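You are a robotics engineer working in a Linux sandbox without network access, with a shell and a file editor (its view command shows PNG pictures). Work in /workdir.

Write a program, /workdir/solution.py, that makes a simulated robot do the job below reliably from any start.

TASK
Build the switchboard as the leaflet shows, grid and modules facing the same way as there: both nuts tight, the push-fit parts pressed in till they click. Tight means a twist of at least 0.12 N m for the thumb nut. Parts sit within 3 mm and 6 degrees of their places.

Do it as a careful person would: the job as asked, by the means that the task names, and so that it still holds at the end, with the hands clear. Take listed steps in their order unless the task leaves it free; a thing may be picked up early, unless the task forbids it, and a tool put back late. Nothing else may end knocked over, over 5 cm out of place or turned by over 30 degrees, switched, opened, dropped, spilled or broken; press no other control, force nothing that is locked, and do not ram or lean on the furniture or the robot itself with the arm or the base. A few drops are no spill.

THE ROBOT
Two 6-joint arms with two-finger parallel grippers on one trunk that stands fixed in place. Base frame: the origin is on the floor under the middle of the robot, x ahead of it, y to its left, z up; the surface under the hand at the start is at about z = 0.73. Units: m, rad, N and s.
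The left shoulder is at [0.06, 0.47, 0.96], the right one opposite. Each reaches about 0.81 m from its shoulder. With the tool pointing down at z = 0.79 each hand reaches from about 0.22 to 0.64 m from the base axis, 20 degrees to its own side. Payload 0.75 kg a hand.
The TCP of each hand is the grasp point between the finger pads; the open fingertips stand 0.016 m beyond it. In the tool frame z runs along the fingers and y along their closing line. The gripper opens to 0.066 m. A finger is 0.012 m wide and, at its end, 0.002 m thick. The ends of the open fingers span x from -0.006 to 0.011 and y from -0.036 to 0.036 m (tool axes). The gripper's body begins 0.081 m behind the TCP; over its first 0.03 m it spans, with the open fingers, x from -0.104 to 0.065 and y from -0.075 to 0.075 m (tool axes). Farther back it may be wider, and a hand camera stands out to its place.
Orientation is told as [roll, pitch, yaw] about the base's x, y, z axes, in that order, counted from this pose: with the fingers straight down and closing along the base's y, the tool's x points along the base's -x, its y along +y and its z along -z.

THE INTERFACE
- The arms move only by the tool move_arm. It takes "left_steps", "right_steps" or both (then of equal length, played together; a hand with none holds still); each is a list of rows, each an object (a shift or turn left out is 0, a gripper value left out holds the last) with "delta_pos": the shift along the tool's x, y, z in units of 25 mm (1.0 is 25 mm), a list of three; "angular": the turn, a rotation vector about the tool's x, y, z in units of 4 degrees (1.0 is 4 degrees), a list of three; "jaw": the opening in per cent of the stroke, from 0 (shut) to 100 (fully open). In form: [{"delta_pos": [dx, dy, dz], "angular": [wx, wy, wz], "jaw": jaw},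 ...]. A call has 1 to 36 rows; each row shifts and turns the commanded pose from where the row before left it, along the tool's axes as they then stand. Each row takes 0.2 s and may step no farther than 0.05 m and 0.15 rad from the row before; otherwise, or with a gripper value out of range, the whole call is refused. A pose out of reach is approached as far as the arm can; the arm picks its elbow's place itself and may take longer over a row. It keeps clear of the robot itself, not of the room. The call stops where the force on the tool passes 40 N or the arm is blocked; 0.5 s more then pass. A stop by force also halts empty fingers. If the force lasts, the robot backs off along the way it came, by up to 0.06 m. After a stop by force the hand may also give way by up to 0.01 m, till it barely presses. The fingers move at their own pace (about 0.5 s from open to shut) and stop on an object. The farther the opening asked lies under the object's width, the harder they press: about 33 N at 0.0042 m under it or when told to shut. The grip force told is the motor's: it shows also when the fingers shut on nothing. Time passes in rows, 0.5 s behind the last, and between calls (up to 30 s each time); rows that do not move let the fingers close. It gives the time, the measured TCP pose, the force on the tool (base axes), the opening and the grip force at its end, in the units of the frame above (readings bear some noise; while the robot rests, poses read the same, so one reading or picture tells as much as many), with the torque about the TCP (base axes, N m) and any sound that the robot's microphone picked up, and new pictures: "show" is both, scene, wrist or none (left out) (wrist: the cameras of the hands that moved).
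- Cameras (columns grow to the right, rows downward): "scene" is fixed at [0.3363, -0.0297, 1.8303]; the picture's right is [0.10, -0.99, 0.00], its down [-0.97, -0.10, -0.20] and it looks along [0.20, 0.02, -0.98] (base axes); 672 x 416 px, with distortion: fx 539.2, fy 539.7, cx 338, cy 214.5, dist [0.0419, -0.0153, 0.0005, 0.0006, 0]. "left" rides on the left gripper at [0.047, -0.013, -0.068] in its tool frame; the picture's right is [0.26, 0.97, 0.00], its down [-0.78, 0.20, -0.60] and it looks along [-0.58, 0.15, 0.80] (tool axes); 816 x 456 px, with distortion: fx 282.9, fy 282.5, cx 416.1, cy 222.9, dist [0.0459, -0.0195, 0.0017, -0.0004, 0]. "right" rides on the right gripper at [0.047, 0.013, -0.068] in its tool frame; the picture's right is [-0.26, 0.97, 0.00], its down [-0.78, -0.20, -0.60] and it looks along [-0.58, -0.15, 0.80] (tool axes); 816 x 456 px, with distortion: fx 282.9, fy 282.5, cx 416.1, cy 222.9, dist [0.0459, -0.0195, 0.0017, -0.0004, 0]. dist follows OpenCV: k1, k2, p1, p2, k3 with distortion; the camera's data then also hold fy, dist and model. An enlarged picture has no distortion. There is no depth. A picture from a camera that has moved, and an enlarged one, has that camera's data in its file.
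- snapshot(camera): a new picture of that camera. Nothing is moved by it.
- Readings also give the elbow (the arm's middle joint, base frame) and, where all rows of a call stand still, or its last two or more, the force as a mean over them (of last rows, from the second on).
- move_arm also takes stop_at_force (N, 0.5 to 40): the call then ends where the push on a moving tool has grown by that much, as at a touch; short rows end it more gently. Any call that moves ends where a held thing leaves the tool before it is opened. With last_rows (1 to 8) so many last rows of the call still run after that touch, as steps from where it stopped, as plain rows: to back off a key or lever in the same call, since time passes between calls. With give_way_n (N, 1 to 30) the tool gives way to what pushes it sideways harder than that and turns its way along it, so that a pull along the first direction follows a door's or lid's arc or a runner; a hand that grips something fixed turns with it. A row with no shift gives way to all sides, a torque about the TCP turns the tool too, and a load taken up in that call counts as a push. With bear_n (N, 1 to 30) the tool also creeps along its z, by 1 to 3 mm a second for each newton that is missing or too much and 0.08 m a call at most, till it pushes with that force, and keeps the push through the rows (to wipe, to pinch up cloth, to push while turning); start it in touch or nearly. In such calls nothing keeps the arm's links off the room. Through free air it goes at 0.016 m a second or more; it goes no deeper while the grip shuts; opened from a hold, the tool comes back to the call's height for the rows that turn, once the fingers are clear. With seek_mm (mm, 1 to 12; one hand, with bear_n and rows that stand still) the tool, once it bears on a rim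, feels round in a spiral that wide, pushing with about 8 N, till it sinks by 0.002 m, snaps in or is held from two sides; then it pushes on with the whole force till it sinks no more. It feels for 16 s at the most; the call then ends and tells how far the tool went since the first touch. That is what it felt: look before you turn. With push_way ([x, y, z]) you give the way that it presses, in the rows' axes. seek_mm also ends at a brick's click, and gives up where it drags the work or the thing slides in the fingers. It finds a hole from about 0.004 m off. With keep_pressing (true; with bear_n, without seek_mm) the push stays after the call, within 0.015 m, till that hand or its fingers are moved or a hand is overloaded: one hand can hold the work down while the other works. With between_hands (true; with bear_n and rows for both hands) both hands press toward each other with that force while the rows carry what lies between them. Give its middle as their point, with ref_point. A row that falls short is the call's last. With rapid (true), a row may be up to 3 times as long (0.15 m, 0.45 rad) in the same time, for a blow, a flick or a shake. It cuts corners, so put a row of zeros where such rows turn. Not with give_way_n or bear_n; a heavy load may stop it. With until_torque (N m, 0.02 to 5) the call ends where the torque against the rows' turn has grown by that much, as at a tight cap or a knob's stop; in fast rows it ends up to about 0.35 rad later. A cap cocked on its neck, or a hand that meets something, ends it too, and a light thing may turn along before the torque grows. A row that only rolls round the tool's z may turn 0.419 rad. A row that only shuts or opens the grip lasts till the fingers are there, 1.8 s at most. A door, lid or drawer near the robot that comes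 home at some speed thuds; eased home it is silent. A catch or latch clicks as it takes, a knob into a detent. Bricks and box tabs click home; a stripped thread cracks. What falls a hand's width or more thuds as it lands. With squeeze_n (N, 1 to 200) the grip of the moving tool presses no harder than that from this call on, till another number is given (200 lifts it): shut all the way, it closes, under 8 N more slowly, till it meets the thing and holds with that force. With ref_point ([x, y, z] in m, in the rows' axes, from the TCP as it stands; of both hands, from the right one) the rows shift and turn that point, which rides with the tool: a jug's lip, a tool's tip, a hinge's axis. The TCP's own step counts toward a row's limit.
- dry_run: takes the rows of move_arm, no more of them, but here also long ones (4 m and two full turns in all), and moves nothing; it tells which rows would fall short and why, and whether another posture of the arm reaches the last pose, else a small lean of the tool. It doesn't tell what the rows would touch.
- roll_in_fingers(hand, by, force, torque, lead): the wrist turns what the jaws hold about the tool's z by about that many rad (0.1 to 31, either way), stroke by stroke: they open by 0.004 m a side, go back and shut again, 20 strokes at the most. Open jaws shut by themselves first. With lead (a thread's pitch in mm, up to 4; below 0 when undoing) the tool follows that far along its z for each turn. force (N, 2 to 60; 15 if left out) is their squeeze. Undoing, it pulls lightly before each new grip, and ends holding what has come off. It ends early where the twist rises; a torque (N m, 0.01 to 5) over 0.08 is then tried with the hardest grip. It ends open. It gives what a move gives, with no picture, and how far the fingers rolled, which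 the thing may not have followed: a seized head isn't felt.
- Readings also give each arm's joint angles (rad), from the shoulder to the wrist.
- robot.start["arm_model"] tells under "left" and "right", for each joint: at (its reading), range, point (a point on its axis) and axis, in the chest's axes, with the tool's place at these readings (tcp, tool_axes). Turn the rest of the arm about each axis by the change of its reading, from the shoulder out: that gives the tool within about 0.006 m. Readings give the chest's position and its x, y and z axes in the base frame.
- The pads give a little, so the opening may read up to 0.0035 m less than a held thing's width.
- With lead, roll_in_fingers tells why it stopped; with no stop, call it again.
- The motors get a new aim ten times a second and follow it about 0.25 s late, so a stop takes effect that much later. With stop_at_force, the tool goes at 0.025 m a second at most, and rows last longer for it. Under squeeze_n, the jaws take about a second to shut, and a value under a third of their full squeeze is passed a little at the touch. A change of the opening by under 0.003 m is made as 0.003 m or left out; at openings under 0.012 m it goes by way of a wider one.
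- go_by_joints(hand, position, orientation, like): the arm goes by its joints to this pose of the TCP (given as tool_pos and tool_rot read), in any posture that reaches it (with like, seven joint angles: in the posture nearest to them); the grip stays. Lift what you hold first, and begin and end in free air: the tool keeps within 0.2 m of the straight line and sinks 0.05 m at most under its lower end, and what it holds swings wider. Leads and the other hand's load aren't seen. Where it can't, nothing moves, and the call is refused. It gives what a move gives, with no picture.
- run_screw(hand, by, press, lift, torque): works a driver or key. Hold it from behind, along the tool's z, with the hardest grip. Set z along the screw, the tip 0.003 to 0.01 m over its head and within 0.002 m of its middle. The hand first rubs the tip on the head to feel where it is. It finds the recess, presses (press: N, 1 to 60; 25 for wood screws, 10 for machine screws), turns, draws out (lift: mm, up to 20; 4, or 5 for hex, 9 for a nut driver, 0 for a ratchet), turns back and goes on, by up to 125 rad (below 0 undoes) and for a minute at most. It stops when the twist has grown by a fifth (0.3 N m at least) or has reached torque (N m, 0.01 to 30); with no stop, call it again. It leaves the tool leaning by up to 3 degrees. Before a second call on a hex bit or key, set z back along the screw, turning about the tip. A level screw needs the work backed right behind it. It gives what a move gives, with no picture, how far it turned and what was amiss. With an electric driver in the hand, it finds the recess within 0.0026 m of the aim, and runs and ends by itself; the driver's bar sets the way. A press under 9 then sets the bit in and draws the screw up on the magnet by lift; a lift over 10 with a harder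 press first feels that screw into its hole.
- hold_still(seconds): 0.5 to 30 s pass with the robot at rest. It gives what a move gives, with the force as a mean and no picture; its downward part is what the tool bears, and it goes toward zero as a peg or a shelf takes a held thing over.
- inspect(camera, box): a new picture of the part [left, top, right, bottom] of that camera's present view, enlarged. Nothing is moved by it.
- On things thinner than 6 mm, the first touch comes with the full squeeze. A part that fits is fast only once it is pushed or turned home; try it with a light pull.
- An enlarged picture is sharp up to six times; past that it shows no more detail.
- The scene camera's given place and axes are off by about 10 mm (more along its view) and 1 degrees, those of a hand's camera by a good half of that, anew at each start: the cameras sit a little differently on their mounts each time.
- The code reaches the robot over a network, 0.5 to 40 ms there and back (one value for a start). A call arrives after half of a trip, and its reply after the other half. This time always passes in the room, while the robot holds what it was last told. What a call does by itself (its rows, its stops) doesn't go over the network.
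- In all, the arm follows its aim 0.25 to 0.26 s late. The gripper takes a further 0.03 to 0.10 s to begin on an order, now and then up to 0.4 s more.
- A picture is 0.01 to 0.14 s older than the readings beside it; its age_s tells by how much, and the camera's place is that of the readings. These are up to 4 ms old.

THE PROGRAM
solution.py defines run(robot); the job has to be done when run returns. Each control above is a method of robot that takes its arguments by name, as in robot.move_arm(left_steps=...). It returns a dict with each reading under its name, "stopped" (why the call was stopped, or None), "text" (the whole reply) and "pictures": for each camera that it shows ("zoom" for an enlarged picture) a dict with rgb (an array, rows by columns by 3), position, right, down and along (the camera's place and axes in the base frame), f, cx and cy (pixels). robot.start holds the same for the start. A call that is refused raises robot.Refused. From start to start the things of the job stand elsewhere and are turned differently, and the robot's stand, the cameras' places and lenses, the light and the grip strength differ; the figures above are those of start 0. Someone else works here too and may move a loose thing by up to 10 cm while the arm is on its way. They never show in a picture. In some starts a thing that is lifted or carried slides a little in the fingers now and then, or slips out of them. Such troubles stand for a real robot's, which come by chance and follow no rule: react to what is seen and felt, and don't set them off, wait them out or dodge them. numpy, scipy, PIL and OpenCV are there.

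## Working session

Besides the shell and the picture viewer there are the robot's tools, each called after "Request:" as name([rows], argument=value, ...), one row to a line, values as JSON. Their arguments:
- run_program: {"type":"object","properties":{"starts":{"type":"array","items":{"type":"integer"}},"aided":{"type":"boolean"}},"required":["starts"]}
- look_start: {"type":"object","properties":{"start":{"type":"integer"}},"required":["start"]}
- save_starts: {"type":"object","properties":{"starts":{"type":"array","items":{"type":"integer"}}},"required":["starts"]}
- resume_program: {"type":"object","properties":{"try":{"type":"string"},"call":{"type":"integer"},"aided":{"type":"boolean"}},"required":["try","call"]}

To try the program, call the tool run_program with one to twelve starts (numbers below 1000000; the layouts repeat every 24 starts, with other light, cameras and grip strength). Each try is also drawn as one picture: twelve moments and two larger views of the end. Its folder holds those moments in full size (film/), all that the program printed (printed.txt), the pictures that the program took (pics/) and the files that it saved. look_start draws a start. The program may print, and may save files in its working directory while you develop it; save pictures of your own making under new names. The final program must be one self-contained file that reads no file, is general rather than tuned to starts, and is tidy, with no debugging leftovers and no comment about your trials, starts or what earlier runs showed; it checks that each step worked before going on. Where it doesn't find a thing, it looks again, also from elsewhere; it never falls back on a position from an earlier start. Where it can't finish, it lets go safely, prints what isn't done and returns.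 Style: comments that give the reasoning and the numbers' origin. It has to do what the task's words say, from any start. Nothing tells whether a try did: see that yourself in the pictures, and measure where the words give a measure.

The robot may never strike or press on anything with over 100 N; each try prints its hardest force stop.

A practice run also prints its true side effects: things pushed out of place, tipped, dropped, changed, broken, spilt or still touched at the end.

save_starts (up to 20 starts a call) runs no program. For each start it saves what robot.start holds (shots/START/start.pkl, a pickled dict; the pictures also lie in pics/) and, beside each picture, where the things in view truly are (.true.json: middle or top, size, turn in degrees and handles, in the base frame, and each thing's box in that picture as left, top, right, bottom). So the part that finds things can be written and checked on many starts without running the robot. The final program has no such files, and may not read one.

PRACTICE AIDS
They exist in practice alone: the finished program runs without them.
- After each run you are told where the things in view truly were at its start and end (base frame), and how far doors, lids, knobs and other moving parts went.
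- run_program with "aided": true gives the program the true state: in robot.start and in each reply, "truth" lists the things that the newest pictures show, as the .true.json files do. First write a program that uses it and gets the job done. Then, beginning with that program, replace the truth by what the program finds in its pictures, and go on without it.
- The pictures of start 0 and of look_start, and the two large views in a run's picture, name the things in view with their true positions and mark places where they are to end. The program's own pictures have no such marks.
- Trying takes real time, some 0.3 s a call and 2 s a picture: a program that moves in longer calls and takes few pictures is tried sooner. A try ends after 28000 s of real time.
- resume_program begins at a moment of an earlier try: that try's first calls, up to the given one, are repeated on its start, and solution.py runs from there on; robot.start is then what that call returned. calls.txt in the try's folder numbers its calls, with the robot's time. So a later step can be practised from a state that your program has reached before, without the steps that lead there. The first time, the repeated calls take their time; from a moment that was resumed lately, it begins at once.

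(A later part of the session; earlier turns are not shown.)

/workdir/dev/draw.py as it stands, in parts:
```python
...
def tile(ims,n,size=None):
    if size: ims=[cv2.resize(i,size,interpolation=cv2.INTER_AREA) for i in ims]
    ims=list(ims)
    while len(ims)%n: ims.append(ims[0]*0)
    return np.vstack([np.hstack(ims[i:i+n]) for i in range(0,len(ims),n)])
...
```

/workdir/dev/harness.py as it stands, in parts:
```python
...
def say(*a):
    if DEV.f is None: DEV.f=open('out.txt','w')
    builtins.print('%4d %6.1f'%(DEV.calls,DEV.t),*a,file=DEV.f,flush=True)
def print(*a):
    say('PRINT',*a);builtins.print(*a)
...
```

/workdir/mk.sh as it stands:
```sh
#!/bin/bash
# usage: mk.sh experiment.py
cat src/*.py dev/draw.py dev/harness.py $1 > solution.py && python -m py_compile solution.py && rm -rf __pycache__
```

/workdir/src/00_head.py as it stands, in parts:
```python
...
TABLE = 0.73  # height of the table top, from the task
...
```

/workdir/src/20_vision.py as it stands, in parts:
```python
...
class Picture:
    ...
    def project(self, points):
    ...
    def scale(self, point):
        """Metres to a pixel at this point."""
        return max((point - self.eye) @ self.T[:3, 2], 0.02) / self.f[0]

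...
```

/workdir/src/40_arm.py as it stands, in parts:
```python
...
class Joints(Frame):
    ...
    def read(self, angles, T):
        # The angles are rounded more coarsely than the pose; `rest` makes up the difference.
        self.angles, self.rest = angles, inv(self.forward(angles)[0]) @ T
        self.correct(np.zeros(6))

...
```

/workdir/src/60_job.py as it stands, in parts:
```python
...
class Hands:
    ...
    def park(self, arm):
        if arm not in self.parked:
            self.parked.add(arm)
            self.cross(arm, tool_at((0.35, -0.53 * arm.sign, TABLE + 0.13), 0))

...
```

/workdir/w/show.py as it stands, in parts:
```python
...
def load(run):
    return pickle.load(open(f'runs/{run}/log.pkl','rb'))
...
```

```bash
cd /workdir && cat src/60_job.py dev/harness.py dev/e1.py dev/draw.py w/show.py; cat w/e.py | tail -60
```

```text
# --------------------------------------------------------------------------------------
# Handling: moving the arms about, picking parts up and setting them down.
# --------------------------------------------------------------------------------------

class Setback(Exception):
    """A step did not come out as it should; it is worth looking again and retrying."""


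class Part(Frame):
    def __init__(self, chart, kind, T, spread):
        super().__init__(chart, None, T, spread, SHAPES[kind])
        self.kind = kind


def flat(T):
    """The pose of a part that stands on the table under T."""
    return pose((T[0, 3], T[1, 3], TABLE), rz(yaw_of(T)))


def on_table(mm, degrees):
    return spread_of((mm, mm, 0.05), (0.05, 0.05, degrees))


class Hands:
    def __init__(self, robot):
        self.robot, self.chart, self.parts = robot, Chart(), []
        self.arms = [Arm(robot, self.chart, side) for side in ("left", "right")]
        self.scene = Frame(self.chart, None, Picture(robot.start["pictures"]["scene"]).T, spread_of((10, 10, 20), 1))
        self.parked = set()

    def bodies(self, *but):
        return [part.body for part in self.parts if part not in but]

    def held(self, arm):
        return next((part for part in self.parts if part.parent is arm.tool), None)

    def look(self, arm):
        self.view = arm.picture()
        for part in self.parts:
            part.doubt(spread_of((0.1, 0.1, 0.01), (0.01, 0.01, 0.05)))
        return self.chart.learn(self.view, arm.camera, self.parts, [arm.tool.body])

    def park(self, arm):
        if arm not in self.parked:
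            self.parked.add(arm)
            self.cross(arm, tool_at((0.35, -0.53 * arm.sign, TABLE + 0.13), 0))

    def travel(self, arm, T, gap=None):
        for other in self.arms:
            if other is not arm:
                self.park(other)
        self.parked.discard(arm)
        return self.cross(arm, T, gap)

    def cross(self, arm, T, gap=None):
        """Goes up, across with 18 mm to spare over the tallest part, and down to T."""
        load, arm.trim = self.held(arm), np.zeros(6)
        points = hand_points(arm.gap) if load is None else np.vstack([hand_points(arm.gap), apply(load.local, load.shape.hull)])
        level = max([TABLE + 0.05] + [apply(T, shape.hull)[:, 2].max() for shape, T in self.bodies(load)]) + 18 * MM
        start, end = (raised(U, max(0.0, level - apply(U, points)[:, 2].min())) for U in (arm.goal, T))
        poses = arm.line(start) + arm.arc(start, end, (40 if load is None else 28) * MM)
        if end[2, 3] > T[2, 3]:
            poses += [end] + arm.line(T, start=end)
        return arm.follow(poses, gap)

    def awkward(self, arm, T, gap, bodies):
        """A cost for holding the tool at T and just over it; infinite where that cannot be done."""
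        margin = min(arm.margin(T), arm.margin(raised(T, 0.06)) + 0.15)
        if margin < 0:
            return np.inf
        points = apply(T, hand_points(gap))
        spare = room(points, bodies)
        if spare < 1 * MM or points[:, 2].min() < TABLE:
            return np.inf
        q = arm.angles_for(T)
        return 6 * max(0.0, 0.3 - margin) + 0.3 * q[3] ** 2 + 0.05 * q[5] ** 2 + max(0.0, 1 - spare / (4 * MM))

    def pick(self, arm, part, grasp):
        opening = min(grasp.width + 12 * MM, STROKE)
        self.travel(arm, raised(part.T @ grasp.T, 45 * MM), max(opening, 40 * MM))
        if self.look(arm).get(part, 0) < AGREES:
            raise Setback(f"the {part.kind} is not where it was")
        arm.reach(raised(part.T @ grasp.T, 15 * MM), 2.5 * MM, gap=opening)
        if self.look(arm).get(part, 0) < AGREES:
            raise Setback(f"the {part.kind} is not where it was")
        arm.reach(part.T @ grasp.T, 1.3 * MM)
        arm.grip(0)
        if not -4.5 * MM < arm.gap - grasp.width < 2 * MM:
            raise Setback(f"the fingers did not close on the {part.kind}")
        part.put(arm.tool, part.T, spread_of(1, 2))
        if not arm.follow(arm.line(raised(arm.goal, 20 * MM), 8 * MM)) or self.look(arm).get(part, 0) < AGREES:
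            raise Setback(f"the {part.kind} did not come up in the fingers")

    def set_down(self, arm, part, T):
        self.travel(arm, raised(T, 15 * MM) @ inv(part.local))
        part.doubt(spread_of(1, 2))
        self.look(arm)
        arm.reach(raised(T, 0.5 * MM) @ inv(part.local), 2 * MM)
        part.put(None, flat(part.T), on_table(1.5, 3))
        arm.grip(arm.gap + 12 * MM)
        arm.follow(arm.line(raised(arm.goal, 40 * MM), 12 * MM))
        self.look(arm)



# ---------------------------------------------------------------- development harness
import pickle, io, os, re, sys, time, builtins, traceback
np.set_printoptions(precision=2,suppress=True,linewidth=220)
class DEV:
    f=None;calls=0;t=0;job=None;truth=[];log=[];npic=0
def say(*a):
    if DEV.f is None: DEV.f=open('out.txt','w')
    builtins.print('%4d %6.1f'%(DEV.calls,DEV.t),*a,file=DEV.f,flush=True)
def print(*a):
    say('PRINT',*a);builtins.print(*a)
class Proxy:
    def __init__(s,robot): s.r=robot;s.start=robot.start;s.Refused=robot.Refused
    def __getattr__(s,name):
        def call(**kw):
            DEV.calls+=1
            o=getattr(s.r,name)(**kw)
            DEV.t=o.get('t',DEV.t)
            if o.get('truth') and o.get('pictures'): DEV.truth=o['truth']
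            if name not in('snapshot','inspect'):
                extra=[l for l in o['text'].split('\n') if l.strip() and not re.match(r'(left|right)(_| joints allow)|chest|t:',l)]
                if o['stopped'] or name not in('move_arm','go_by_joints') or extra or name=='move_arm' and len(kw)>1 or any('sound' in l or 'heard' in l for l in extra): say('   ',name,{k:v for k,v in kw.items() if 'steps' not in k and k not in('position','orientation','like')},'|',o['stopped'],'|',' / '.join(extra)[:400])
            return o
        return call
class Pk(pickle.Pickler):
    def persistent_id(s,o):
        if isinstance(o,Proxy): return 'robot'
        if isinstance(o,Picture): return 'none'
        if isinstance(o,type) and globals().get(o.__name__) is o and o.__module__==Pk.__module__: return 'c:'+o.__name__
        if isinstance(o,Shape): return 's:'+next((k for k,v in SHAPES.items() if v is o),'')
def checkpoint(tag):
    say('=====',tag)
    with open('cp_%d.pkl'%DEV.calls,'wb') as f: Pk(f).dump(DEV.job)
def restore(path,robot):
    class U(pickle.Unpickler):
        def persistent_load(s,i): return robot if i=='robot' else None if i=='none' else globals()[i[2:]] if i[0]=='c' else SHAPES.get(i[2:])
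    DEV.job=U(open(path,'rb')).load();DEV.calls=int(re.findall(r'cp_(\d+)',path)[0])
    for a in DEV.job.arms: a.tool.shape=finger_shape(round(a.gap,4))
    return DEV.job
def wrap_method(cls,name,after=None,before=None):
    f=getattr(cls,name)
    def g(self,*a,**k):
        b=before(self,*a,**k) if before else None
        r=f(self,*a,**k)
        if after: after(self,r,b,*a,**k)
        return r
    setattr(cls,name,g)
def _sent(arm,r,b,rows,*a,**k):
    tip=apply(arm.tool.T,TIP)
    say('  ',arm.side[0],'%2d'%len(rows),'tip',np.round((tip-[0,0,TABLE])*1e3,1),'err',np.round(twist_of(arm.tool.T@inv(arm.goal),tip)*U6,1),'F',arm.force,'gap %.1f'%(arm.gap*1e3),'dq',np.round((arm.angles-arm.aim)*1e3).astype(int),'way',np.round(arm.way,1),'trim',np.round(arm.trim*1e3).astype(int))
    DEV.log.append(dict(call=DEV.calls,h=arm.side,command=arm.command,reading=arm.reading,aim=arm.aim,way=arm.way,trim=arm.trim.copy(),true=arm.angles,n=len(rows),F=arm.force))
wrap_method(Arm,'send',_sent)
def _learnt(chart,scores,T0,picture,camera,frames,hiding=()):
    say('   look',np.round(twist_of(camera.T@inv(T0),apply(T0,[0,0,.09]))*U6,1),' '.join('%s:%d'%(getattr(f,'kind','fingers')[:3],v*100) for f,v in scores.items()),*['HELD %s'%np.round(np.r_[f.local[:3,3],Rotation.from_matrix(DOWN@f.local[:3,:3]).as_euler('zyx')[::-1]]*U6,1) for f in frames if f.parent is camera.parent and f.parent is not None])
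    cv2.imwrite('v%04d.jpg'%DEV.calls,picture.rgb.astype(np.uint8)[:,:,::-1],[cv2.IMWRITE_JPEG_QUALITY,96])
    DEV.log.append(dict(call=DEV.calls,pic={k:v for k,v in picture.__dict__.items() if k not in('rgb','blurs')},parts=[(getattr(f,'kind',None),f.T,scores.get(f)) for f in frames],tool=None if camera.parent is None else camera.parent.T,gap=next((a.gap for a in DEV.job.arms if a.camera is camera),None),truth=DEV.truth))
wrap_method(Chart,'learn',_learnt,lambda chart,picture,camera,*a:camera.T)
def truth(kind=None):
    DEV.job.robot.snapshot(camera='scene')
    for t in DEV.truth:
        if kind and any(k in t['name'] for k in kind.split()): say('   TRUTH',t['name'],t['centre'],t.get('yaw'),t.get('tilt'),t.get('foot_top_z'))
def told(kind):
    for t in DEV.truth:
        if any(k in t['name'] for k in kind.split()): say('   TRUTH',t['name'],t['centre'],t.get('yaw'),t.get('tilt'),t.get('foot_top_z'))
def run(robot):
    t0=time.time()
    try: main(Proxy(robot))
    except Exception: say(traceback.format_exc());builtins.print(traceback.format_exc()[-600:])
    finally:
        if DEV.job is not None: checkpoint('end')
        pickle.dump(DEV.log,open('log.pkl','wb'));say('real %.0f s, cpu %.0f s'%(time.time()-t0,time.process_time()))
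def begin(robot):
    J=DEV.job=Hands(robot)
    for a in J.arms: J.park(a)
    truth()
    J.parts=[Part(J.chart,k,T,on_table(1,1)) for k,T in truth_bodies(DEV.truth)]
    for a in J.arms:
        pic=a.picture()
        sc,T=max((settle(pic,a.tool.shape,a.tool.T@pose(d),[spread_of(3,.01)]) for d in itertools.product((-.007,0,.007),repeat=3)),key=lambda r:r[0])
        a.camera.local=inv(T)@a.camera.T
        J.chart.learn(pic,a.camera,[a.tool])
        a.grip(.035);J.chart.learn(a.picture(),a.camera,[a.tool])
        J.travel(a,tool_at((.46,-.15*a.sign,TABLE+.12),a.sign*.3),STROKE);J.look(a)
        J.travel(a,tool_at((.52,-.3*a.sign,TABLE+.09),a.sign*1.5),STROKE);J.look(a)
    return J
def best(J,part,T,fit=False):
    c=[(g.cost+J.awkward(a,part.T@g.T,min(STROKE,g.width+.012),J.bodies(part))+J.awkward(a,T@g.T,g.width+.004,J.bodies(part) if not fit else []),i,a,g) for a in J.arms for i,g in enumerate(grasps_of(part.kind,fit))]
    c=min(c,key=lambda c:c[0]);say('best',part.kind,c[:2],c[2].side,np.degrees(tilt_of(c[3].T)));assert c[0]<99
    return c[2:]
def shift(J,part,x,y):
    checkpoint('shift '+part.kind)
    T=pose((x,y,TABLE),rz(-np.pi/2));a,g=best(J,part,T)
    J.pick(a,part,g);told(part.kind.split()[0]);J.set_down(a,part,T);told(part.kind.split()[0])
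def K(J,k): return [p for p in J.parts if p.kind==k]
def rel(J,part,seat):
    case=K(J,'case')[0];D=inv(case.T@seat)@part.T;say('   REL',np.round(np.r_[D[:3,3],turn_of(D)]*U6,1))
def bring(J,part,seat,entry):
    case=K(J,'case')[0]
    checkpoint('bring '+part.kind)
    a,g=best(J,part,case.T@seat,True);J.pick(a,part,g)
    J.travel(a,raised(case.T@seat,entry+.015)@inv(part.local));part.doubt(spread_of(1,2));J.look(a)
    a.reach(raised(case.T@seat,entry+.003)@inv(part.local),.0015);J.look(a);rel(J,part,seat)
    checkpoint('over '+part.kind)
    return a
def shove(a,dz,n,**kw):
    d=a.command[:3,:3].T@[0,0,-dz/n]
    a.command=raised(a.command,-dz)
    return a.send([{'delta_pos':(d/.025).tolist()} for i in range(n)],**kw)
def leave(J,a,part,seat):
    case=K(J,'case')[0]
    a.regain();part.put(case,case.T@seat,spread_of(1,2));case.doubt(on_table(2,1))
    a.grip(a.gap+.007);a.follow(a.line(raised(a.goal,.05),.01));a.grip(.05);J.look(a);rel(J,part,seat);told(part.kind.split()[0]+' case')
def overlay(pic,edges,D=np.zeros(6),agree=None,k=1,im=None):
    if im is None: im=cv2.resize(pic.rgb.astype(np.uint8)[:,:,::-1],None,fx=k,fy=k,interpolation=cv2.INTER_CUBIC)
    if not len(edges): return im
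    _,px,nr=edges.placed(D)
    if agree is None:
        _,off,clear=edges.measure(D,3);agree=clear*(abs(off)<1.2)
    for i,(p,n) in enumerate(zip(px,nr)):
        p=(p+.5)*k-.5;t=np.array([n[1],-n[0]])*1.5
        c=(0,255,0) if agree[i]>.5 else (0,0,255)
        if np.abs(p).max()<5000: cv2.line(im,tuple(np.round((p-t)*16).astype(int)),tuple(np.round((p+t)*16).astype(int)),c,1,cv2.LINE_AA,4)
    return im
def tile(ims,n,size=None):
    if size: ims=[cv2.resize(i,size,interpolation=cv2.INTER_AREA) for i in ims]
    ims=list(ims)
    while len(ims)%n: ims.append(ims[0]*0)
    return np.vstack([np.hstack(ims[i:i+n]) for i in range(0,len(ims),n)])
U6=np.array([1e3]*3+[57.3]*3)
def short(n):
    for k in ('case','grid','cover','knob','nut','outlet','regulator','switch m','pilot','fuse'):
        if k in n: return k.split()[0]
    return n.split()[0]+' bar'
def truth_bodies(tr):
    return [(short(t['name']),pose([*t['centre'][:2],t.get('foot_top_z',[TABLE])[0]],rz(t.get('yaw',0)*DEG))) for t in tr if short(t['name']) in SHAPES]
# usage: show.py run call[,call..] [cols] [zoom x0 y0 x1 y1]
exec(open('w/lib.py').read())
def load(run):
    return pickle.load(open(f'runs/{run}/log.pkl','rb'))
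def getpic(run,l):
    pic=Picture.__new__(Picture);pic.__dict__.update(l['pic']);pic.blurs={}
    pic.rgb=cv2.imread(f'runs/{run}/v%04d.jpg'%l['call'])[:,:,::-1].astype(np.float32);return pic
def drawn(run,l,k=1,raw=False):
    pic=getpic(run,l)
    B=[(SHAPES[n],T) for n,T,s in l['parts'] if n];F=[(finger_shape(l['gap']),l['tool'])] if l['gap'] is not None else []
    im=cv2.resize((255*(pic.rgb/255)**.8).astype(np.uint8)[:,:,::-1],None,fx=k,fy=k,interpolation=cv2.INTER_CUBIC)
    if not raw:
        for i,b in enumerate(B): overlay(pic,Edges(pic,*b,B[:i]+B[i+1:]+F),k=k,im=im)
    return im
if __name__=='__main__':
    run=sys.argv[1];L={l['call']:l for l in load(run) if 'pic' in l};cs=sys.argv[2].split(',')
    n=int(sys.argv[3]) if len(sys.argv)>3 else min(2,len(cs))
    k=float(sys.argv[4]) if len(sys.argv)>4 else 1
    ims=[drawn(run,L[int(c.rstrip('r'))],k,c.endswith('r')) for c in cs]
    if len(sys.argv)>5:
        x0,y0,x1,y1=[int(int(v)*k) for v in sys.argv[5:9]];ims=[i[y0:y1,x0:x1] for i in ims]
    ims=[cv2.putText(cv2.resize(i,ims[0].shape[1::-1]),c,(4,16),0,.5,(0,255,255)) for i,c in zip(ims,cs)]
    cv2.imwrite('w/a.png',tile(ims,n))
def begin(robot):
    J=DEV.job=Hands(robot)
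    for a in J.arms: J.park(a)
    truth()
    J.parts=[Part(J.chart,k,T,on_table(1,1)) for k,T in truth_bodies(DEV.truth)]
    for a in J.arms:
        pic=a.picture()
        sc,T=max((settle(pic,a.tool.shape,a.tool.T@pose(d),[spread_of(3,.01)]) for d in itertools.product((-.007,0,.007),repeat=3)),key=lambda r:r[0])
        a.camera.local=inv(T)@a.camera.T
        J.chart.learn(pic,a.camera,[a.tool])
        a.grip(.035);J.chart.learn(a.picture(),a.camera,[a.tool])
        J.travel(a,tool_at((.46,-.15*a.sign,TABLE+.12),a.sign*.3),STROKE);J.look(a)
        J.travel(a,tool_at((.52,-.3*a.sign,TABLE+.09),a.sign*1.5),STROKE);J.look(a)
    return J
def best(J,part,T,fit=False):
    c=[(g.cost+J.awkward(a,part.T@g.T,min(STROKE,g.width+.012),J.bodies(part))+J.awkward(a,T@g.T,g.width+.004,J.bodies(part) if not fit else []),i,a,g) for a in J.arms for i,g in enumerate(grasps_of(part.kind,fit))]
    c=min(c,key=lambda c:c[0]);say('best',part.kind,c[:2],c[2].side,np.degrees(tilt_of(c[3].T)));assert c[0]<99
    return c[2:]
def shift(J,part,x,y):
    checkpoint('shift '+part.kind)
    T=pose((x,y,TABLE),rz(-np.pi/2));a,g=best(J,part,T)
    J.pick(a,part,g);told(part.kind.split()[0]);J.set_down(a,part,T);told(part.kind.split()[0])
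def K(J,k): return [p for p in J.parts if p.kind==k]
def rel(J,part,seat):
    case=K(J,'case')[0];D=inv(case.T@seat)@part.T;say('   REL',np.round(np.r_[D[:3,3],turn_of(D)]*U6,1))
def bring(J,part,seat,entry):
    case=K(J,'case')[0]
    checkpoint('bring '+part.kind)
    a,g=best(J,part,case.T@seat,True);J.pick(a,part,g)
    J.travel(a,raised(case.T@seat,entry+.015)@inv(part.local));part.doubt(spread_of(1,2));J.look(a)
    a.reach(raised(case.T@seat,entry+.003)@inv(part.local),.0015);J.look(a);rel(J,part,seat)
    checkpoint('over '+part.kind)
    return a
def shove(a,dz,n,**kw):
    d=a.command[:3,:3].T@[0,0,-dz/n]
    a.command=raised(a.command,-dz)
    return a.send([{'delta_pos':(d/.025).tolist()} for i in range(n)],**kw)
def leave(J,a,part,seat):
    case=K(J,'case')[0]
    a.regain();part.put(case,case.T@seat,spread_of(1,2));case.doubt(on_table(2,1))
    a.grip(a.gap+.007);a.follow(a.line(raised(a.goal,.05),.01));a.grip(.05);J.look(a);rel(J,part,seat);told(part.kind.split()[0]+' case')
def main(robot):
    J=restore('/workdir/runs/014_start0/cp_120.pkl',robot)
    part=K(J,'black bar')[0];seat=pose((0,-.028,.010))
    a=bring(J,part,seat,.0065)
    for i in range(7):
        shove(a,.004,2);rel(J,part,seat)
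    J.look(a);rel(J,part,seat);told('black case')
    leave(J,a,part,seat)
    part=K(J,'red bar')[0];seat=pose((0,.028,.010))
    a=bring(J,part,seat,.0065)
    a.send([{}]*10,bear_n=20,seek_mm=3,push_way=(-a.tool.T[2,:3]).tolist());rel(J,part,seat)
    J.look(a);rel(J,part,seat);told('red case')
    leave(J,a,part,seat)
```

View /workdir/start0/pics/000_scene.png

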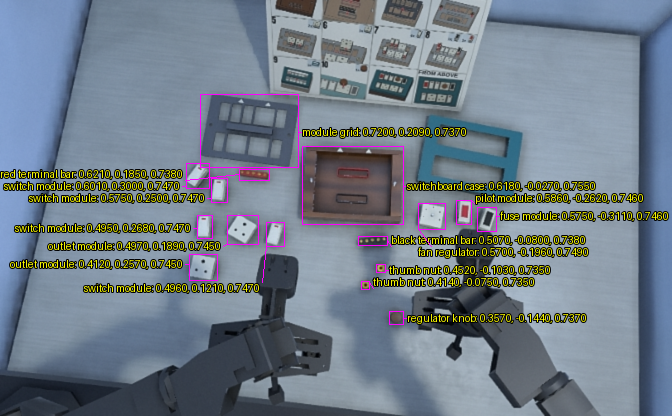

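```bash
cd /workdir && ls w runs runs/014_start0 | head -150; cat w/lib.py; tail -30 runs/015_start0/calls.txt | cut -c1-150
```

```text
runs:
002_start1
004_start5
005_start13
006_start13
006_start16
006_start19
007_start13
008_start3
009_start0
009_start8
010_start0
011_start0
012_start0
013_start0
013_start8
014_start0
015_start0

runs/014_start0:
calls.txt
cp_107.pkl
cp_120.pkl
cp_20.pkl
cp_39.pkl
cp_57.pkl
cp_71.pkl
cp_87.pkl
film
film.png
log.pkl
out.txt
pics
printed.txt
solution.py
v0006.jpg
v0008.jpg
v0010.jpg
v0012.jpg
v0013.jpg
v0015.jpg
v0018.jpg
v0020.jpg
v0022.jpg
v0026.jpg
v0031.jpg
v0033.jpg
v0039.jpg
v0041.jpg
v0043.jpg
v0050.jpg
v0052.jpg
v0057.jpg
v0059.jpg
v0061.jpg
v0065.jpg
v0067.jpg
v0071.jpg
v0073.jpg
v0075.jpg
v0081.jpg
v0083.jpg
v0087.jpg
v0090.jpg
v0093.jpg
v0100.jpg
v0102.jpg
v0107.jpg
v0110.jpg
v0116.jpg
v0120.jpg

w:
F.pkl
P.pkl
a.png
b.png
ctl.py
ctl2.py
ctl3.py
e.py
em.py
fing.py
geo1.py
geo2.py
ikb.py
j.py
kin0.py
lag.py
lib.py
loc.pkl
loc.py
m0.png
m1.png
m2.png
m3.png
mont.py
rect.py
show.py
src_old
stats.py
t1.py
t2.py
tri.py
truth_starts.json
views.pkl
import pickle,time,copy,sys,glob,json
exec(compile(''.join(open(f).read() for f in sorted(glob.glob('src/*.py'))+['dev/draw.py']),'all','exec'))
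np.set_printoptions(precision=2,suppress=True,linewidth=200)
R0=np.diag([-1.,1,-1])
def toolT(o,h): return pose(o[h+'_tool_pos'],Rotation.from_euler('xyz',o[h+'_tool_rot']).as_matrix()@R0)
116 172.8 s snapshot
117 174.4 s move_arm
118 174.4 s snapshot
119 176.3 s move_arm
120 176.3 s snapshot
121 179.5 s move_arm
122 179.5 s snapshot
123 181.6 s move_arm
124 181.6 s snapshot
125 183.4 s move_arm
126 184.3 s move_arm
127 185.6 s move_arm
128 185.6 s snapshot
129 190.7 s move_arm
130 190.7 s snapshot
131 192.3 s move_arm
132 192.3 s snapshot
133 193.3 s move_arm
134 194.3 s move_arm
135 195.2 s move_arm
136 196.2 s move_arm
137 197.1 s move_arm
138 198.0 s move_arm
139 198.9 s move_arm
140 198.9 s snapshot
141 199.8 s go_by_joints
142 201.2 s move_arm
143 203.1 s move_arm
144 204.2 s move_arm
145 204.2 s snapshot
```

```bash
cd /workdir && cat > w/e.py <<'EOF'
def main(robot):
    J=Hands(robot)
    for a in J.arms: J.park(a)
    o=robot.snapshot(camera='scene');d=o['pictures']['scene'];pic=Picture(d)
    def pack(d): return dict(d,rgb=cv2.imencode('.png',d['rgb'])[1])
    out={'scene':pack(d),'truth':o.get('truth'),'tiles':{}}
    for i in range(3,7):
        for j in range(-2,3):
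            if abs(j)==2 and i in (3,6): continue
            p=np.array([i*.12,j*.24,TABLE+.015]);c=pic.project(p);h=np.array([.17,.105])/pic.scale(p)
            c=np.clip(c,h,pic.size-1-h)
            try:
                z=robot.inspect(camera='scene',box=[int(round(v)) for v in np.r_[c-h,c+h]])['pictures']['zoom']
                out['tiles'][i,j]=pack(z)
            except robot.Refused as e: say('refused',e)
    say(z['rgb'].shape,{k:v for k,v in z.items() if k!='rgb'})
    pickle.dump(out,open('survey.pkl','wb'))
EOF
./mk.sh w/e.py
```

```text
(no output)
```

Request:
run_program(starts=[24,25,26,27,28,29,30,31], aided=true)

```text
start 24: the program ran to its end; ended at 10 s after 21 calls; force stops 0; side effects: none; picture: runs/016_start24/film.png
truly, at the start (base frame, m): switchboard case middle [0.618, -0.027, 0.755], turned -86.0 degrees; module grid middle [0.72, 0.209, 0.737], turned -91.0 degrees; red terminal bar middle [0.621, 0.185, 0.738], turned -91.0 degrees; black terminal bar middle [0.507, -0.08, 0.738], turned -78.0 degrees; thumb nut middle [0.452, -0.103, 0.735], turned -54.0 degrees; thumb nut middle [0.414, -0.075, 0.735], turned -117.0 degrees; pilot module middle [0.586, -0.262, 0.746], turned -91.0 degrees; switch module middle [0.495, 0.268, 0.747], turned -85.0 degrees; switch module middle [0.601, 0.3, 0.747], turned -117.0 degrees; fan regulator middle [0.57, -0.196, 0.749], turned -95.0 degrees; fuse module middle [0.575, -0.311, 0.746], turned -105.0 degrees; switch module middle [0.575, 0.25, 0.747], turned -89.0 degrees; outlet module middle [0.412, 0.257, 0.745], turned -94.0 degrees; outlet module middle [0.497, 0.189, 0.745], turned -114.0 degrees; switch module middle [0.496, 0.121, 0.747], turned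 -99.0 degrees; regulator knob middle [0.357, -0.144, 0.737], turned -107.0 degrees
truly, at the end (base frame, m): switchboard case middle [0.618, -0.027, 0.755], turned -86.0 degrees; module grid middle [0.72, 0.209, 0.737], turned -91.0 degrees; red terminal bar middle [0.621, 0.185, 0.738], turned -91.0 degrees; black terminal bar middle [0.507, -0.08, 0.738], turned -78.0 degrees; thumb nut middle [0.452, -0.103, 0.735], turned -54.0 degrees; thumb nut middle [0.414, -0.075, 0.735], turned -117.0 degrees; pilot module middle [0.586, -0.262, 0.746], turned -91.0 degrees; switch module middle [0.495, 0.268, 0.747], turned -85.0 degrees; switch module middle [0.601, 0.3, 0.747], turned -117.0 degrees; fan regulator middle [0.57, -0.196, 0.749], turned -95.0 degrees; fuse module middle [0.575, -0.311, 0.746], turned -105.0 degrees; switch module middle [0.575, 0.25, 0.747], turned -89.0 degrees; outlet module middle [0.412, 0.257, 0.745], turned -94.0 degrees; outlet module middle [0.497, 0.189, 0.745], turned -114.0 degrees; switch module middle [0.496, 0.121, 0.747], turned -99.0 degrees; regulator knob middle [0.357, -0.144, 0.737], turned -107.0 degrees

start 25: the program ran to its end; ended at 10 s after 21 calls; force stops 0; side effects: none; picture: runs/016_start25/film.png
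truly, at the start (base frame, m): switchboard case middle [0.62, -0.018, 0.755], turned -80.0 degrees; module grid middle [0.709, 0.222, 0.737], turned -87.0 degrees; red terminal bar middle [0.455, 0.025, 0.738], turned -93.0 degrees; black terminal bar middle [0.48, -0.054, 0.738], turned -89.0 degrees; thumb nut middle [0.402, -0.033, 0.735], turned -102.0 degrees; thumb nut middle [0.571, -0.285, 0.735], turned -65.0 degrees; pilot module middle [0.442, -0.166, 0.746], turned -102.0 degrees; switch module middle [0.473, 0.18, 0.747], turned -92.0 degrees; switch module middle [0.522, 0.299, 0.747], turned -61.0 degrees; fan regulator middle [0.553, -0.189, 0.749], turned -92.0 degrees; fuse module middle [0.507, -0.307, 0.746], turned -97.0 degrees; switch module middle [0.576, 0.216, 0.747], turned -112.0 degrees; outlet module middle [0.399, 0.182, 0.745], turned -125.0 degrees; outlet module middle [0.444, 0.106, 0.745], turned -83.0 degrees; switch module middle [0.557, 0.13, 0.747], turned -93.0 degrees; regulator knob middle [0.481, -0.254, 0.737], turned -81.0 degrees
truly, at the end (base frame, m): switchboard case middle [0.62, -0.018, 0.755], turned -80.0 degrees; module grid middle [0.709, 0.222, 0.737], turned -87.0 degrees; red terminal bar middle [0.455, 0.025, 0.738], turned -93.0 degrees; black terminal bar middle [0.48, -0.054, 0.738], turned -89.0 degrees; thumb nut middle [0.402, -0.033, 0.735], turned -102.0 degrees; thumb nut middle [0.571, -0.285, 0.735], turned -65.0 degrees; pilot module middle [0.442, -0.166, 0.746], turned -102.0 degrees; switch module middle [0.473, 0.18, 0.747], turned -92.0 degrees; switch module middle [0.522, 0.299, 0.747], turned -61.0 degrees; fan regulator middle [0.553, -0.189, 0.749], turned -92.0 degrees; fuse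 module middle [0.507, -0.307, 0.746], turned -97.0 degrees; switch module middle [0.576, 0.216, 0.747], turned -112.0 degrees; outlet module middle [0.399, 0.182, 0.745], turned -125.0 degrees; outlet module middle [0.444, 0.106, 0.745], turned -83.0 degrees; switch module middle [0.557, 0.13, 0.747], turned -93.0 degrees; regulator knob middle [0.481, -0.254, 0.737], turned -81.0 degrees

start 26: the program ran to its end; ended at 10 s after 21 calls; force stops 0; side effects: none; picture: runs/016_start26/film.png
truly, at the start (base frame, m): switchboard case middle [0.652, -0.022, 0.755], turned -79.0 degrees; module grid middle [0.702, 0.277, 0.737], turned -90.0 degrees; red terminal bar middle [0.505, 0.12, 0.738], turned -89.0 degrees; black terminal bar middle [0.524, -0.116, 0.738], turned -94.0 degrees; thumb nut middle [0.407, -0.042, 0.735], turned -87.0 degrees; thumb nut middle [0.373, -0.073, 0.735], turned -108.0 degrees; pilot module middle [0.59, -0.268, 0.746], turned -81.0 degrees; switch module middle [0.47, 0.214, 0.747], turned -128.0 degrees; switch module middle [0.566, 0.27, 0.747], turned -78.0 degrees; fan regulator middle [0.539, -0.195, 0.749], turned -78.0 degrees; fuse module middle [0.503, -0.33, 0.746], turned -97.0 degrees; switch module middle [0.591, 0.212, 0.747], turned -89.0 degrees; outlet module middle [0.4, 0.187, 0.745], turned -61.0 degrees; outlet module middle [0.434, 0.096, 0.745], turned -71.0 degrees; switch module middle [0.592, 0.134, 0.747], turned -119.0 degrees; regulator knob middle [0.45, -0.189, 0.737], turned -116.0 degrees
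truly, at the end (base frame, m): switchboard case middle [0.652, -0.022, 0.755], turned -79.0 degrees; module grid middle [0.702, 0.277, 0.737], turned -90.0 degrees; red terminal bar middle [0.505, 0.12, 0.738], turned -89.0 degrees; black terminal bar middle [0.524, -0.116, 0.738], turned -94.0 degrees; thumb nut middle [0.407, -0.042, 0.735], turned -87.0 degrees; thumb nut middle [0.373, -0.073, 0.735], turned -108.0 degrees; pilot module middle [0.59, -0.268, 0.746], turned -81.0 degrees; switch module middle [0.47, 0.214, 0.747], turned -128.0 degrees; switch module middle [0.566, 0.27, 0.747], turned -78.0 degrees; fan regulator middle [0.539, -0.195, 0.749], turned -78.0 degrees; fuse module middle [0.503, -0.33, 0.746], turned -97.0 degrees; switch module middle [0.591, 0.212, 0.747], turned -89.0 degrees; outlet module middle [0.4, 0.187, 0.745], turned -61.0 degrees; outlet module middle [0.434, 0.096, 0.745], turned -71.0 degrees; switch module middle [0.592, 0.134, 0.747], turned -119.0 degrees; regulator knob middle [0.45, -0.189, 0.737], turned -116.0 degrees

start 27: the program ran to its end; ended at 9 s after 21 calls; force stops 0; side effects: none; picture: runs/016_start27/film.png
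truly, at the start (base frame, m): switchboard case middle [0.602, 0.011, 0.755], turned -94.0 degrees; module grid middle [0.702, 0.242, 0.737], turned -93.0 degrees; red terminal bar middle [0.442, 0.054, 0.738], turned -82.0 degrees; black terminal bar middle [0.48, -0.051, 0.738], turned -65.0 degrees; thumb nut middle [0.442, -0.157, 0.735], turned -62.0 degrees; thumb nut middle [0.585, -0.287, 0.735], turned -114.0 degrees; pilot module middle [0.566, -0.234, 0.746], turned -96.0 degrees; switch module middle [0.566, 0.329, 0.747], turned -80.0 degrees; switch module middle [0.485, 0.216, 0.747], turned -67.0 degrees; fan regulator middle [0.575, -0.175, 0.749], turned -78.0 degrees; fuse module middle [0.522, -0.331, 0.746], turned -92.0 degrees; switch module middle [0.569, 0.258, 0.747], turned -109.0 degrees; outlet module middle [0.458, 0.294, 0.745], turned -83.0 degrees; outlet module middle [0.377, 0.131, 0.745], turned -125.0 degrees; switch module middle [0.556, 0.163, 0.747], turned -77.0 degrees; regulator knob middle [0.402, -0.179, 0.737], turned -97.0 degrees
truly, at the end (base frame, m): switchboard case middle [0.602, 0.011, 0.755], turned -94.0 degrees; module grid middle [0.702, 0.242, 0.737], turned -93.0 degrees; red terminal bar middle [0.442, 0.054, 0.738], turned -82.0 degrees; black terminal bar middle [0.48, -0.051, 0.738], turned -65.0 degrees; thumb nut middle [0.442, -0.157, 0.735], turned -62.0 degrees; thumb nut middle [0.585, -0.287, 0.735], turned -114.0 degrees; pilot module middle [0.566, -0.234, 0.746], turned -96.0 degrees; switch module middle [0.566, 0.329, 0.747], turned -80.0 degrees; switch module middle [0.485, 0.216, 0.747], turned -67.0 degrees; fan regulator middle [0.575, -0.175, 0.749], turned -78.0 degrees; fuse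 module middle [0.522, -0.331, 0.746], turned -92.0 degrees; switch module middle [0.569, 0.258, 0.747], turned -109.0 degrees; outlet module middle [0.458, 0.294, 0.745], turned -83.0 degrees; outlet module middle [0.377, 0.131, 0.745], turned -125.0 degrees; switch module middle [0.556, 0.163, 0.747], turned -77.0 degrees; regulator knob middle [0.402, -0.179, 0.737], turned -97.0 degrees

start 28: the program ran to its end; ended at 10 s after 21 calls; force stops 0; side effects: none; picture: runs/016_start28/film.png
truly, at the start (base frame, m): switchboard case middle [0.625, -0.007, 0.755], turned -97.0 degrees; module grid middle [0.703, 0.224, 0.737], turned -92.0 degrees; red terminal bar middle [0.471, 0.031, 0.738], turned -67.0 degrees; black terminal bar middle [0.489, -0.053, 0.738], turned -108.0 degrees; thumb nut middle [0.412, -0.045, 0.735], turned -93.0 degrees; thumb nut middle [0.46, -0.162, 0.735], turned -67.0 degrees; pilot module middle [0.588, -0.263, 0.746], turned -98.0 degrees; switch module middle [0.568, 0.352, 0.747], turned -105.0 degrees; switch module middle [0.499, 0.223, 0.747], turned -64.0 degrees; fan regulator middle [0.554, -0.182, 0.749], turned -81.0 degrees; fuse module middle [0.544, -0.316, 0.746], turned -111.0 degrees; switch module middle [0.567, 0.2, 0.747], turned -116.0 degrees; outlet module middle [0.479, 0.298, 0.745], turned -121.0 degrees; outlet module middle [0.493, 0.138, 0.745], turned -78.0 degrees; switch module middle [0.559, 0.133, 0.747], turned -98.0 degrees; regulator knob middle [0.389, -0.241, 0.737], turned -82.0 degrees
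truly, at the end (base frame, m): switchboard case middle [0.625, -0.007, 0.755], turned -97.0 degrees; module grid middle [0.703, 0.224, 0.737], turned -92.0 degrees; red terminal bar middle [0.471, 0.031, 0.738], turned -67.0 degrees; black terminal bar middle [0.489, -0.053, 0.738], turned -108.0 degrees; thumb nut middle [0.412, -0.045, 0.735], turned -93.0 degrees; thumb nut middle [0.46, -0.162, 0.735], turned -67.0 degrees; pilot module middle [0.588, -0.263, 0.746], turned -98.0 degrees; switch module middle [0.568, 0.352, 0.747], turned -105.0 degrees; switch module middle [0.499, 0.223, 0.747], turned -64.0 degrees; fan regulator middle [0.554, -0.182, 0.749], turned -81.0 degrees; fuse module middle [0.544, -0.316, 0.746], turned -111.0 degrees; switch module middle [0.567, 0.2, 0.747], turned -116.0 degrees; outlet module middle [0.479, 0.298, 0.745], turned -121.0 degrees; outlet module middle [0.493, 0.138, 0.745], turned -78.0 degrees; switch module middle [0.559, 0.133, 0.747], turned -98.0 degrees; regulator knob middle [0.389, -0.241, 0.737], turned -82.0 degrees

start 29: the program ran to its end; ended at 10 s after 21 calls; force stops 0; side effects: none; picture: runs/016_start29/film.png
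truly, at the start (base frame, m): switchboard case middle [0.636, -0.023, 0.755], turned -78.0 degrees; module grid middle [0.696, 0.213, 0.737], turned -94.0 degrees; red terminal bar middle [0.478, 0.041, 0.738], turned -129.0 degrees; black terminal bar middle [0.467, -0.039, 0.738], turned -65.0 degrees; thumb nut middle [0.434, -0.122, 0.735], turned -120.0 degrees; thumb nut middle [0.429, -0.159, 0.735], turned -66.0 degrees; pilot module middle [0.549, -0.255, 0.746], turned -95.0 degrees; switch module middle [0.615, 0.354, 0.747], turned -100.0 degrees; switch module middle [0.55, 0.257, 0.747], turned -67.0 degrees; fan regulator middle [0.544, -0.202, 0.749], turned -84.0 degrees; fuse module middle [0.546, -0.3, 0.746], turned -89.0 degrees; switch module middle [0.486, 0.111, 0.747], turned -79.0 degrees; outlet module middle [0.474, 0.301, 0.745], turned -56.0 degrees; outlet module middle [0.398, 0.19, 0.745], turned -102.0 degrees; switch module middle [0.551, 0.163, 0.747], turned -67.0 degrees; regulator knob middle [0.493, -0.284, 0.737], turned -107.0 degrees
truly, at the end (base frame, m): switchboard case middle [0.636, -0.023, 0.755], turned -78.0 degrees; module grid middle [0.696, 0.213, 0.737], turned -94.0 degrees; red terminal bar middle [0.478, 0.041, 0.738], turned -129.0 degrees; black terminal bar middle [0.467, -0.039, 0.738], turned -65.0 degrees; thumb nut middle [0.434, -0.122, 0.735], turned -120.0 degrees; thumb nut middle [0.429, -0.159, 0.735], turned -66.0 degrees; pilot module middle [0.549, -0.255, 0.746], turned -95.0 degrees; switch module middle [0.615, 0.354, 0.747], turned -100.0 degrees; switch module middle [0.55, 0.257, 0.747], turned -67.0 degrees; fan regulator middle [0.544, -0.202, 0.749], turned -84.0 degrees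; fuse module middle [0.546, -0.3, 0.746], turned -89.0 degrees; switch module middle [0.486, 0.111, 0.747], turned -79.0 degrees; outlet module middle [0.474, 0.301, 0.745], turned -56.0 degrees; outlet module middle [0.398, 0.19, 0.745], turned -102.0 degrees; switch module middle [0.551, 0.163, 0.747], turned -67.0 degrees; regulator knob middle [0.493, -0.284, 0.737], turned -107.0 degrees

start 30: the program ran to its end; ended at 9 s after 21 calls; force stops 0; side effects: none; picture: runs/016_start30/film.png
truly, at the start (base frame, m): switchboard case middle [0.628, -0.015, 0.755], turned -85.0 degrees; module grid middle [0.72, 0.224, 0.737], turned -88.0 degrees; red terminal bar middle [0.486, 0.022, 0.738], turned -118.0 degrees; black terminal bar middle [0.45, -0.08, 0.738], turned -96.0 degrees; thumb nut middle [0.411, -0.014, 0.735], turned -85.0 degrees; thumb nut middle [0.396, -0.139, 0.735], turned -93.0 degrees; pilot module middle [0.549, -0.287, 0.746], turned -72.0 degrees; switch module middle [0.482, 0.209, 0.747], turned -89.0 degrees; switch module middle [0.569, 0.264, 0.747], turned -64.0 degrees; fan regulator middle [0.581, -0.196, 0.749], turned -89.0 degrees; fuse module middle [0.566, -0.338, 0.746], turned -109.0 degrees; switch module middle [0.578, 0.205, 0.747], turned -87.0 degrees; outlet module middle [0.399, 0.266, 0.745], turned -116.0 degrees; outlet module middle [0.455, 0.142, 0.745], turned -101.0 degrees; switch module middle [0.539, 0.158, 0.747], turned -84.0 degrees; regulator knob middle [0.446, -0.214, 0.737], turned -85.0 degrees
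truly, at the end (base frame, m): switchboard case middle [0.628, -0.015, 0.755], turned -85.0 degrees; module grid middle [0.72, 0.224, 0.737], turned -88.0 degrees; red terminal bar middle [0.486, 0.022, 0.738], turned -118.0 degrees; black terminal bar middle [0.45, -0.08, 0.738], turned -96.0 degrees; thumb nut middle [0.411, -0.014, 0.735], turned -85.0 degrees; thumb nut middle [0.396, -0.139, 0.735], turned -93.0 degrees; pilot module middle [0.549, -0.287, 0.746], turned -72.0 degrees; switch module middle [0.482, 0.209, 0.747], turned -89.0 degrees; switch module middle [0.569, 0.264, 0.747], turned -64.0 degrees; fan regulator middle [0.581, -0.196, 0.749], turned -89.0 degrees; fuse module middle [0.566, -0.338, 0.746], turned -109.0 degrees; switch module middle [0.578, 0.205, 0.747], turned -87.0 degrees; outlet module middle [0.399, 0.266, 0.745], turned -116.0 degrees; outlet module middle [0.455, 0.142, 0.745], turned -101.0 degrees; switch module middle [0.539, 0.158, 0.747], turned -84.0 degrees; regulator knob middle [0.446, -0.214, 0.737], turned -85.0 degrees

start 31: the program ran to its end; ended at 8 s after 21 calls; force stops 0; side effects: none; picture: runs/016_start31/film.png
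truly, at the start (base frame, m): switchboard case middle [0.615, -0.006, 0.755], turned -101.0 degrees; module grid middle [0.699, 0.273, 0.737], turned -86.0 degrees; red terminal bar middle [0.476, 0.122, 0.738], turned -92.0 degrees; black terminal bar middle [0.454, -0.048, 0.738], turned -110.0 degrees; thumb nut middle [0.437, -0.108, 0.735], turned -101.0 degrees; thumb nut middle [0.455, -0.19, 0.735], turned -123.0 degrees; pilot module middle [0.566, -0.236, 0.746], turned -88.0 degrees; switch module middle [0.462, 0.314, 0.747], turned -130.0 degrees; switch module middle [0.469, 0.248, 0.747], turned -89.0 degrees; fan regulator middle [0.569, -0.179, 0.749], turned -101.0 degrees; fuse module middle [0.528, -0.33, 0.746], turned -77.0 degrees; switch module middle [0.547, 0.197, 0.747], turned -89.0 degrees; outlet module middle [0.41, 0.186, 0.745], turned -89.0 degrees; outlet module middle [0.389, 0.124, 0.745], turned -91.0 degrees; switch module middle [0.526, 0.153, 0.747], turned -96.0 degrees; regulator knob middle [0.402, -0.171, 0.737], turned -108.0 degrees
truly, at the end (base frame, m): switchboard case middle [0.615, -0.006, 0.755], turned -101.0 degrees; module grid middle [0.699, 0.273, 0.737], turned -86.0 degrees; red terminal bar middle [0.476, 0.122, 0.738], turned -92.0 degrees; black terminal bar middle [0.454, -0.048, 0.738], turned -110.0 degrees; thumb nut middle [0.437, -0.108, 0.735], turned -101.0 degrees; thumb nut middle [0.455, -0.19, 0.735], turned -123.0 degrees; pilot module middle [0.566, -0.236, 0.746], turned -88.0 degrees; switch module middle [0.462, 0.314, 0.747], turned -130.0 degrees; switch module middle [0.469, 0.248, 0.747], turned -89.0 degrees; fan regulator middle [0.569, -0.179, 0.749], turned -101.0 degrees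; fuse module middle [0.528, -0.33, 0.746], turned -77.0 degrees; switch module middle [0.547, 0.197, 0.747], turned -89.0 degrees; outlet module middle [0.41, 0.186, 0.745], turned -89.0 degrees; outlet module middle [0.389, 0.124, 0.745], turned -91.0 degrees; switch module middle [0.526, 0.153, 0.747], turned -96.0 degrees; regulator knob middle [0.402, -0.171, 0.737], turned -108.0 degrees
```

```bash
cd /workdir && tail -3 runs/016_start24/out.txt | cut -c1-500; cat > w/sv0.py <<'EOF'
exec(open('w/lib.py').read())
def loadsv(s):
    d=pickle.load(open(glob.glob(f'runs/*_start{s}/survey.pkl')[0],'rb'))
    un=lambda p:dict(p,rgb=cv2.imdecode(p['rgb'],1))
    d['scene']=un(d['scene']);d['tiles']={k:un(v) for k,v in d['tiles'].items()}
    return d
EOF
python - <<'EOF'
exec(open('w/sv0.py').read())
ims=[loadsv(s)['scene']['rgb'][:,:,::-1] for s in range(24,32)]
ims+=[loadsv(25)['tiles'][5,-1]['rgb'][:,:,::-1]]
cv2.imwrite('w/a.png',tile(ims,3,(560,347)))
print([loadsv(s)['scene']['f'] for s in range(24,32)])
EOF
```

```text
   4    8.6    r 15 tip [ 350.  -529.7  129.6] err [ 0.   0.3 -0.4  0.2 -0.1  0.1] F [ 3.4 -0.7  0.5] gap 66.0 dq [-1  0  2  4 -3 -6] way [-1.  -1.   1.   0.8 -1.  -1. ] trim [0 0 0 0 0 0]
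  21    8.6 (416, 672, 3) {'position': array([0.37, 0.2 , 1.81]), 'right': array([-0.79, -0.61,  0.  ]), 'down': array([-0.59,  0.76, -0.27]), 'along': array([ 0.16, -0.21, -0.96]), 'f': 2127.1, 'cx': 928.3, 'cy': -10.3, 'age_s': 0.09}
  21    8.6 real 11 s, cpu 1 s
[499.8, 562.4, 567.0, 526.3, 315.2, 513.9, 550.8, 433.6]
```

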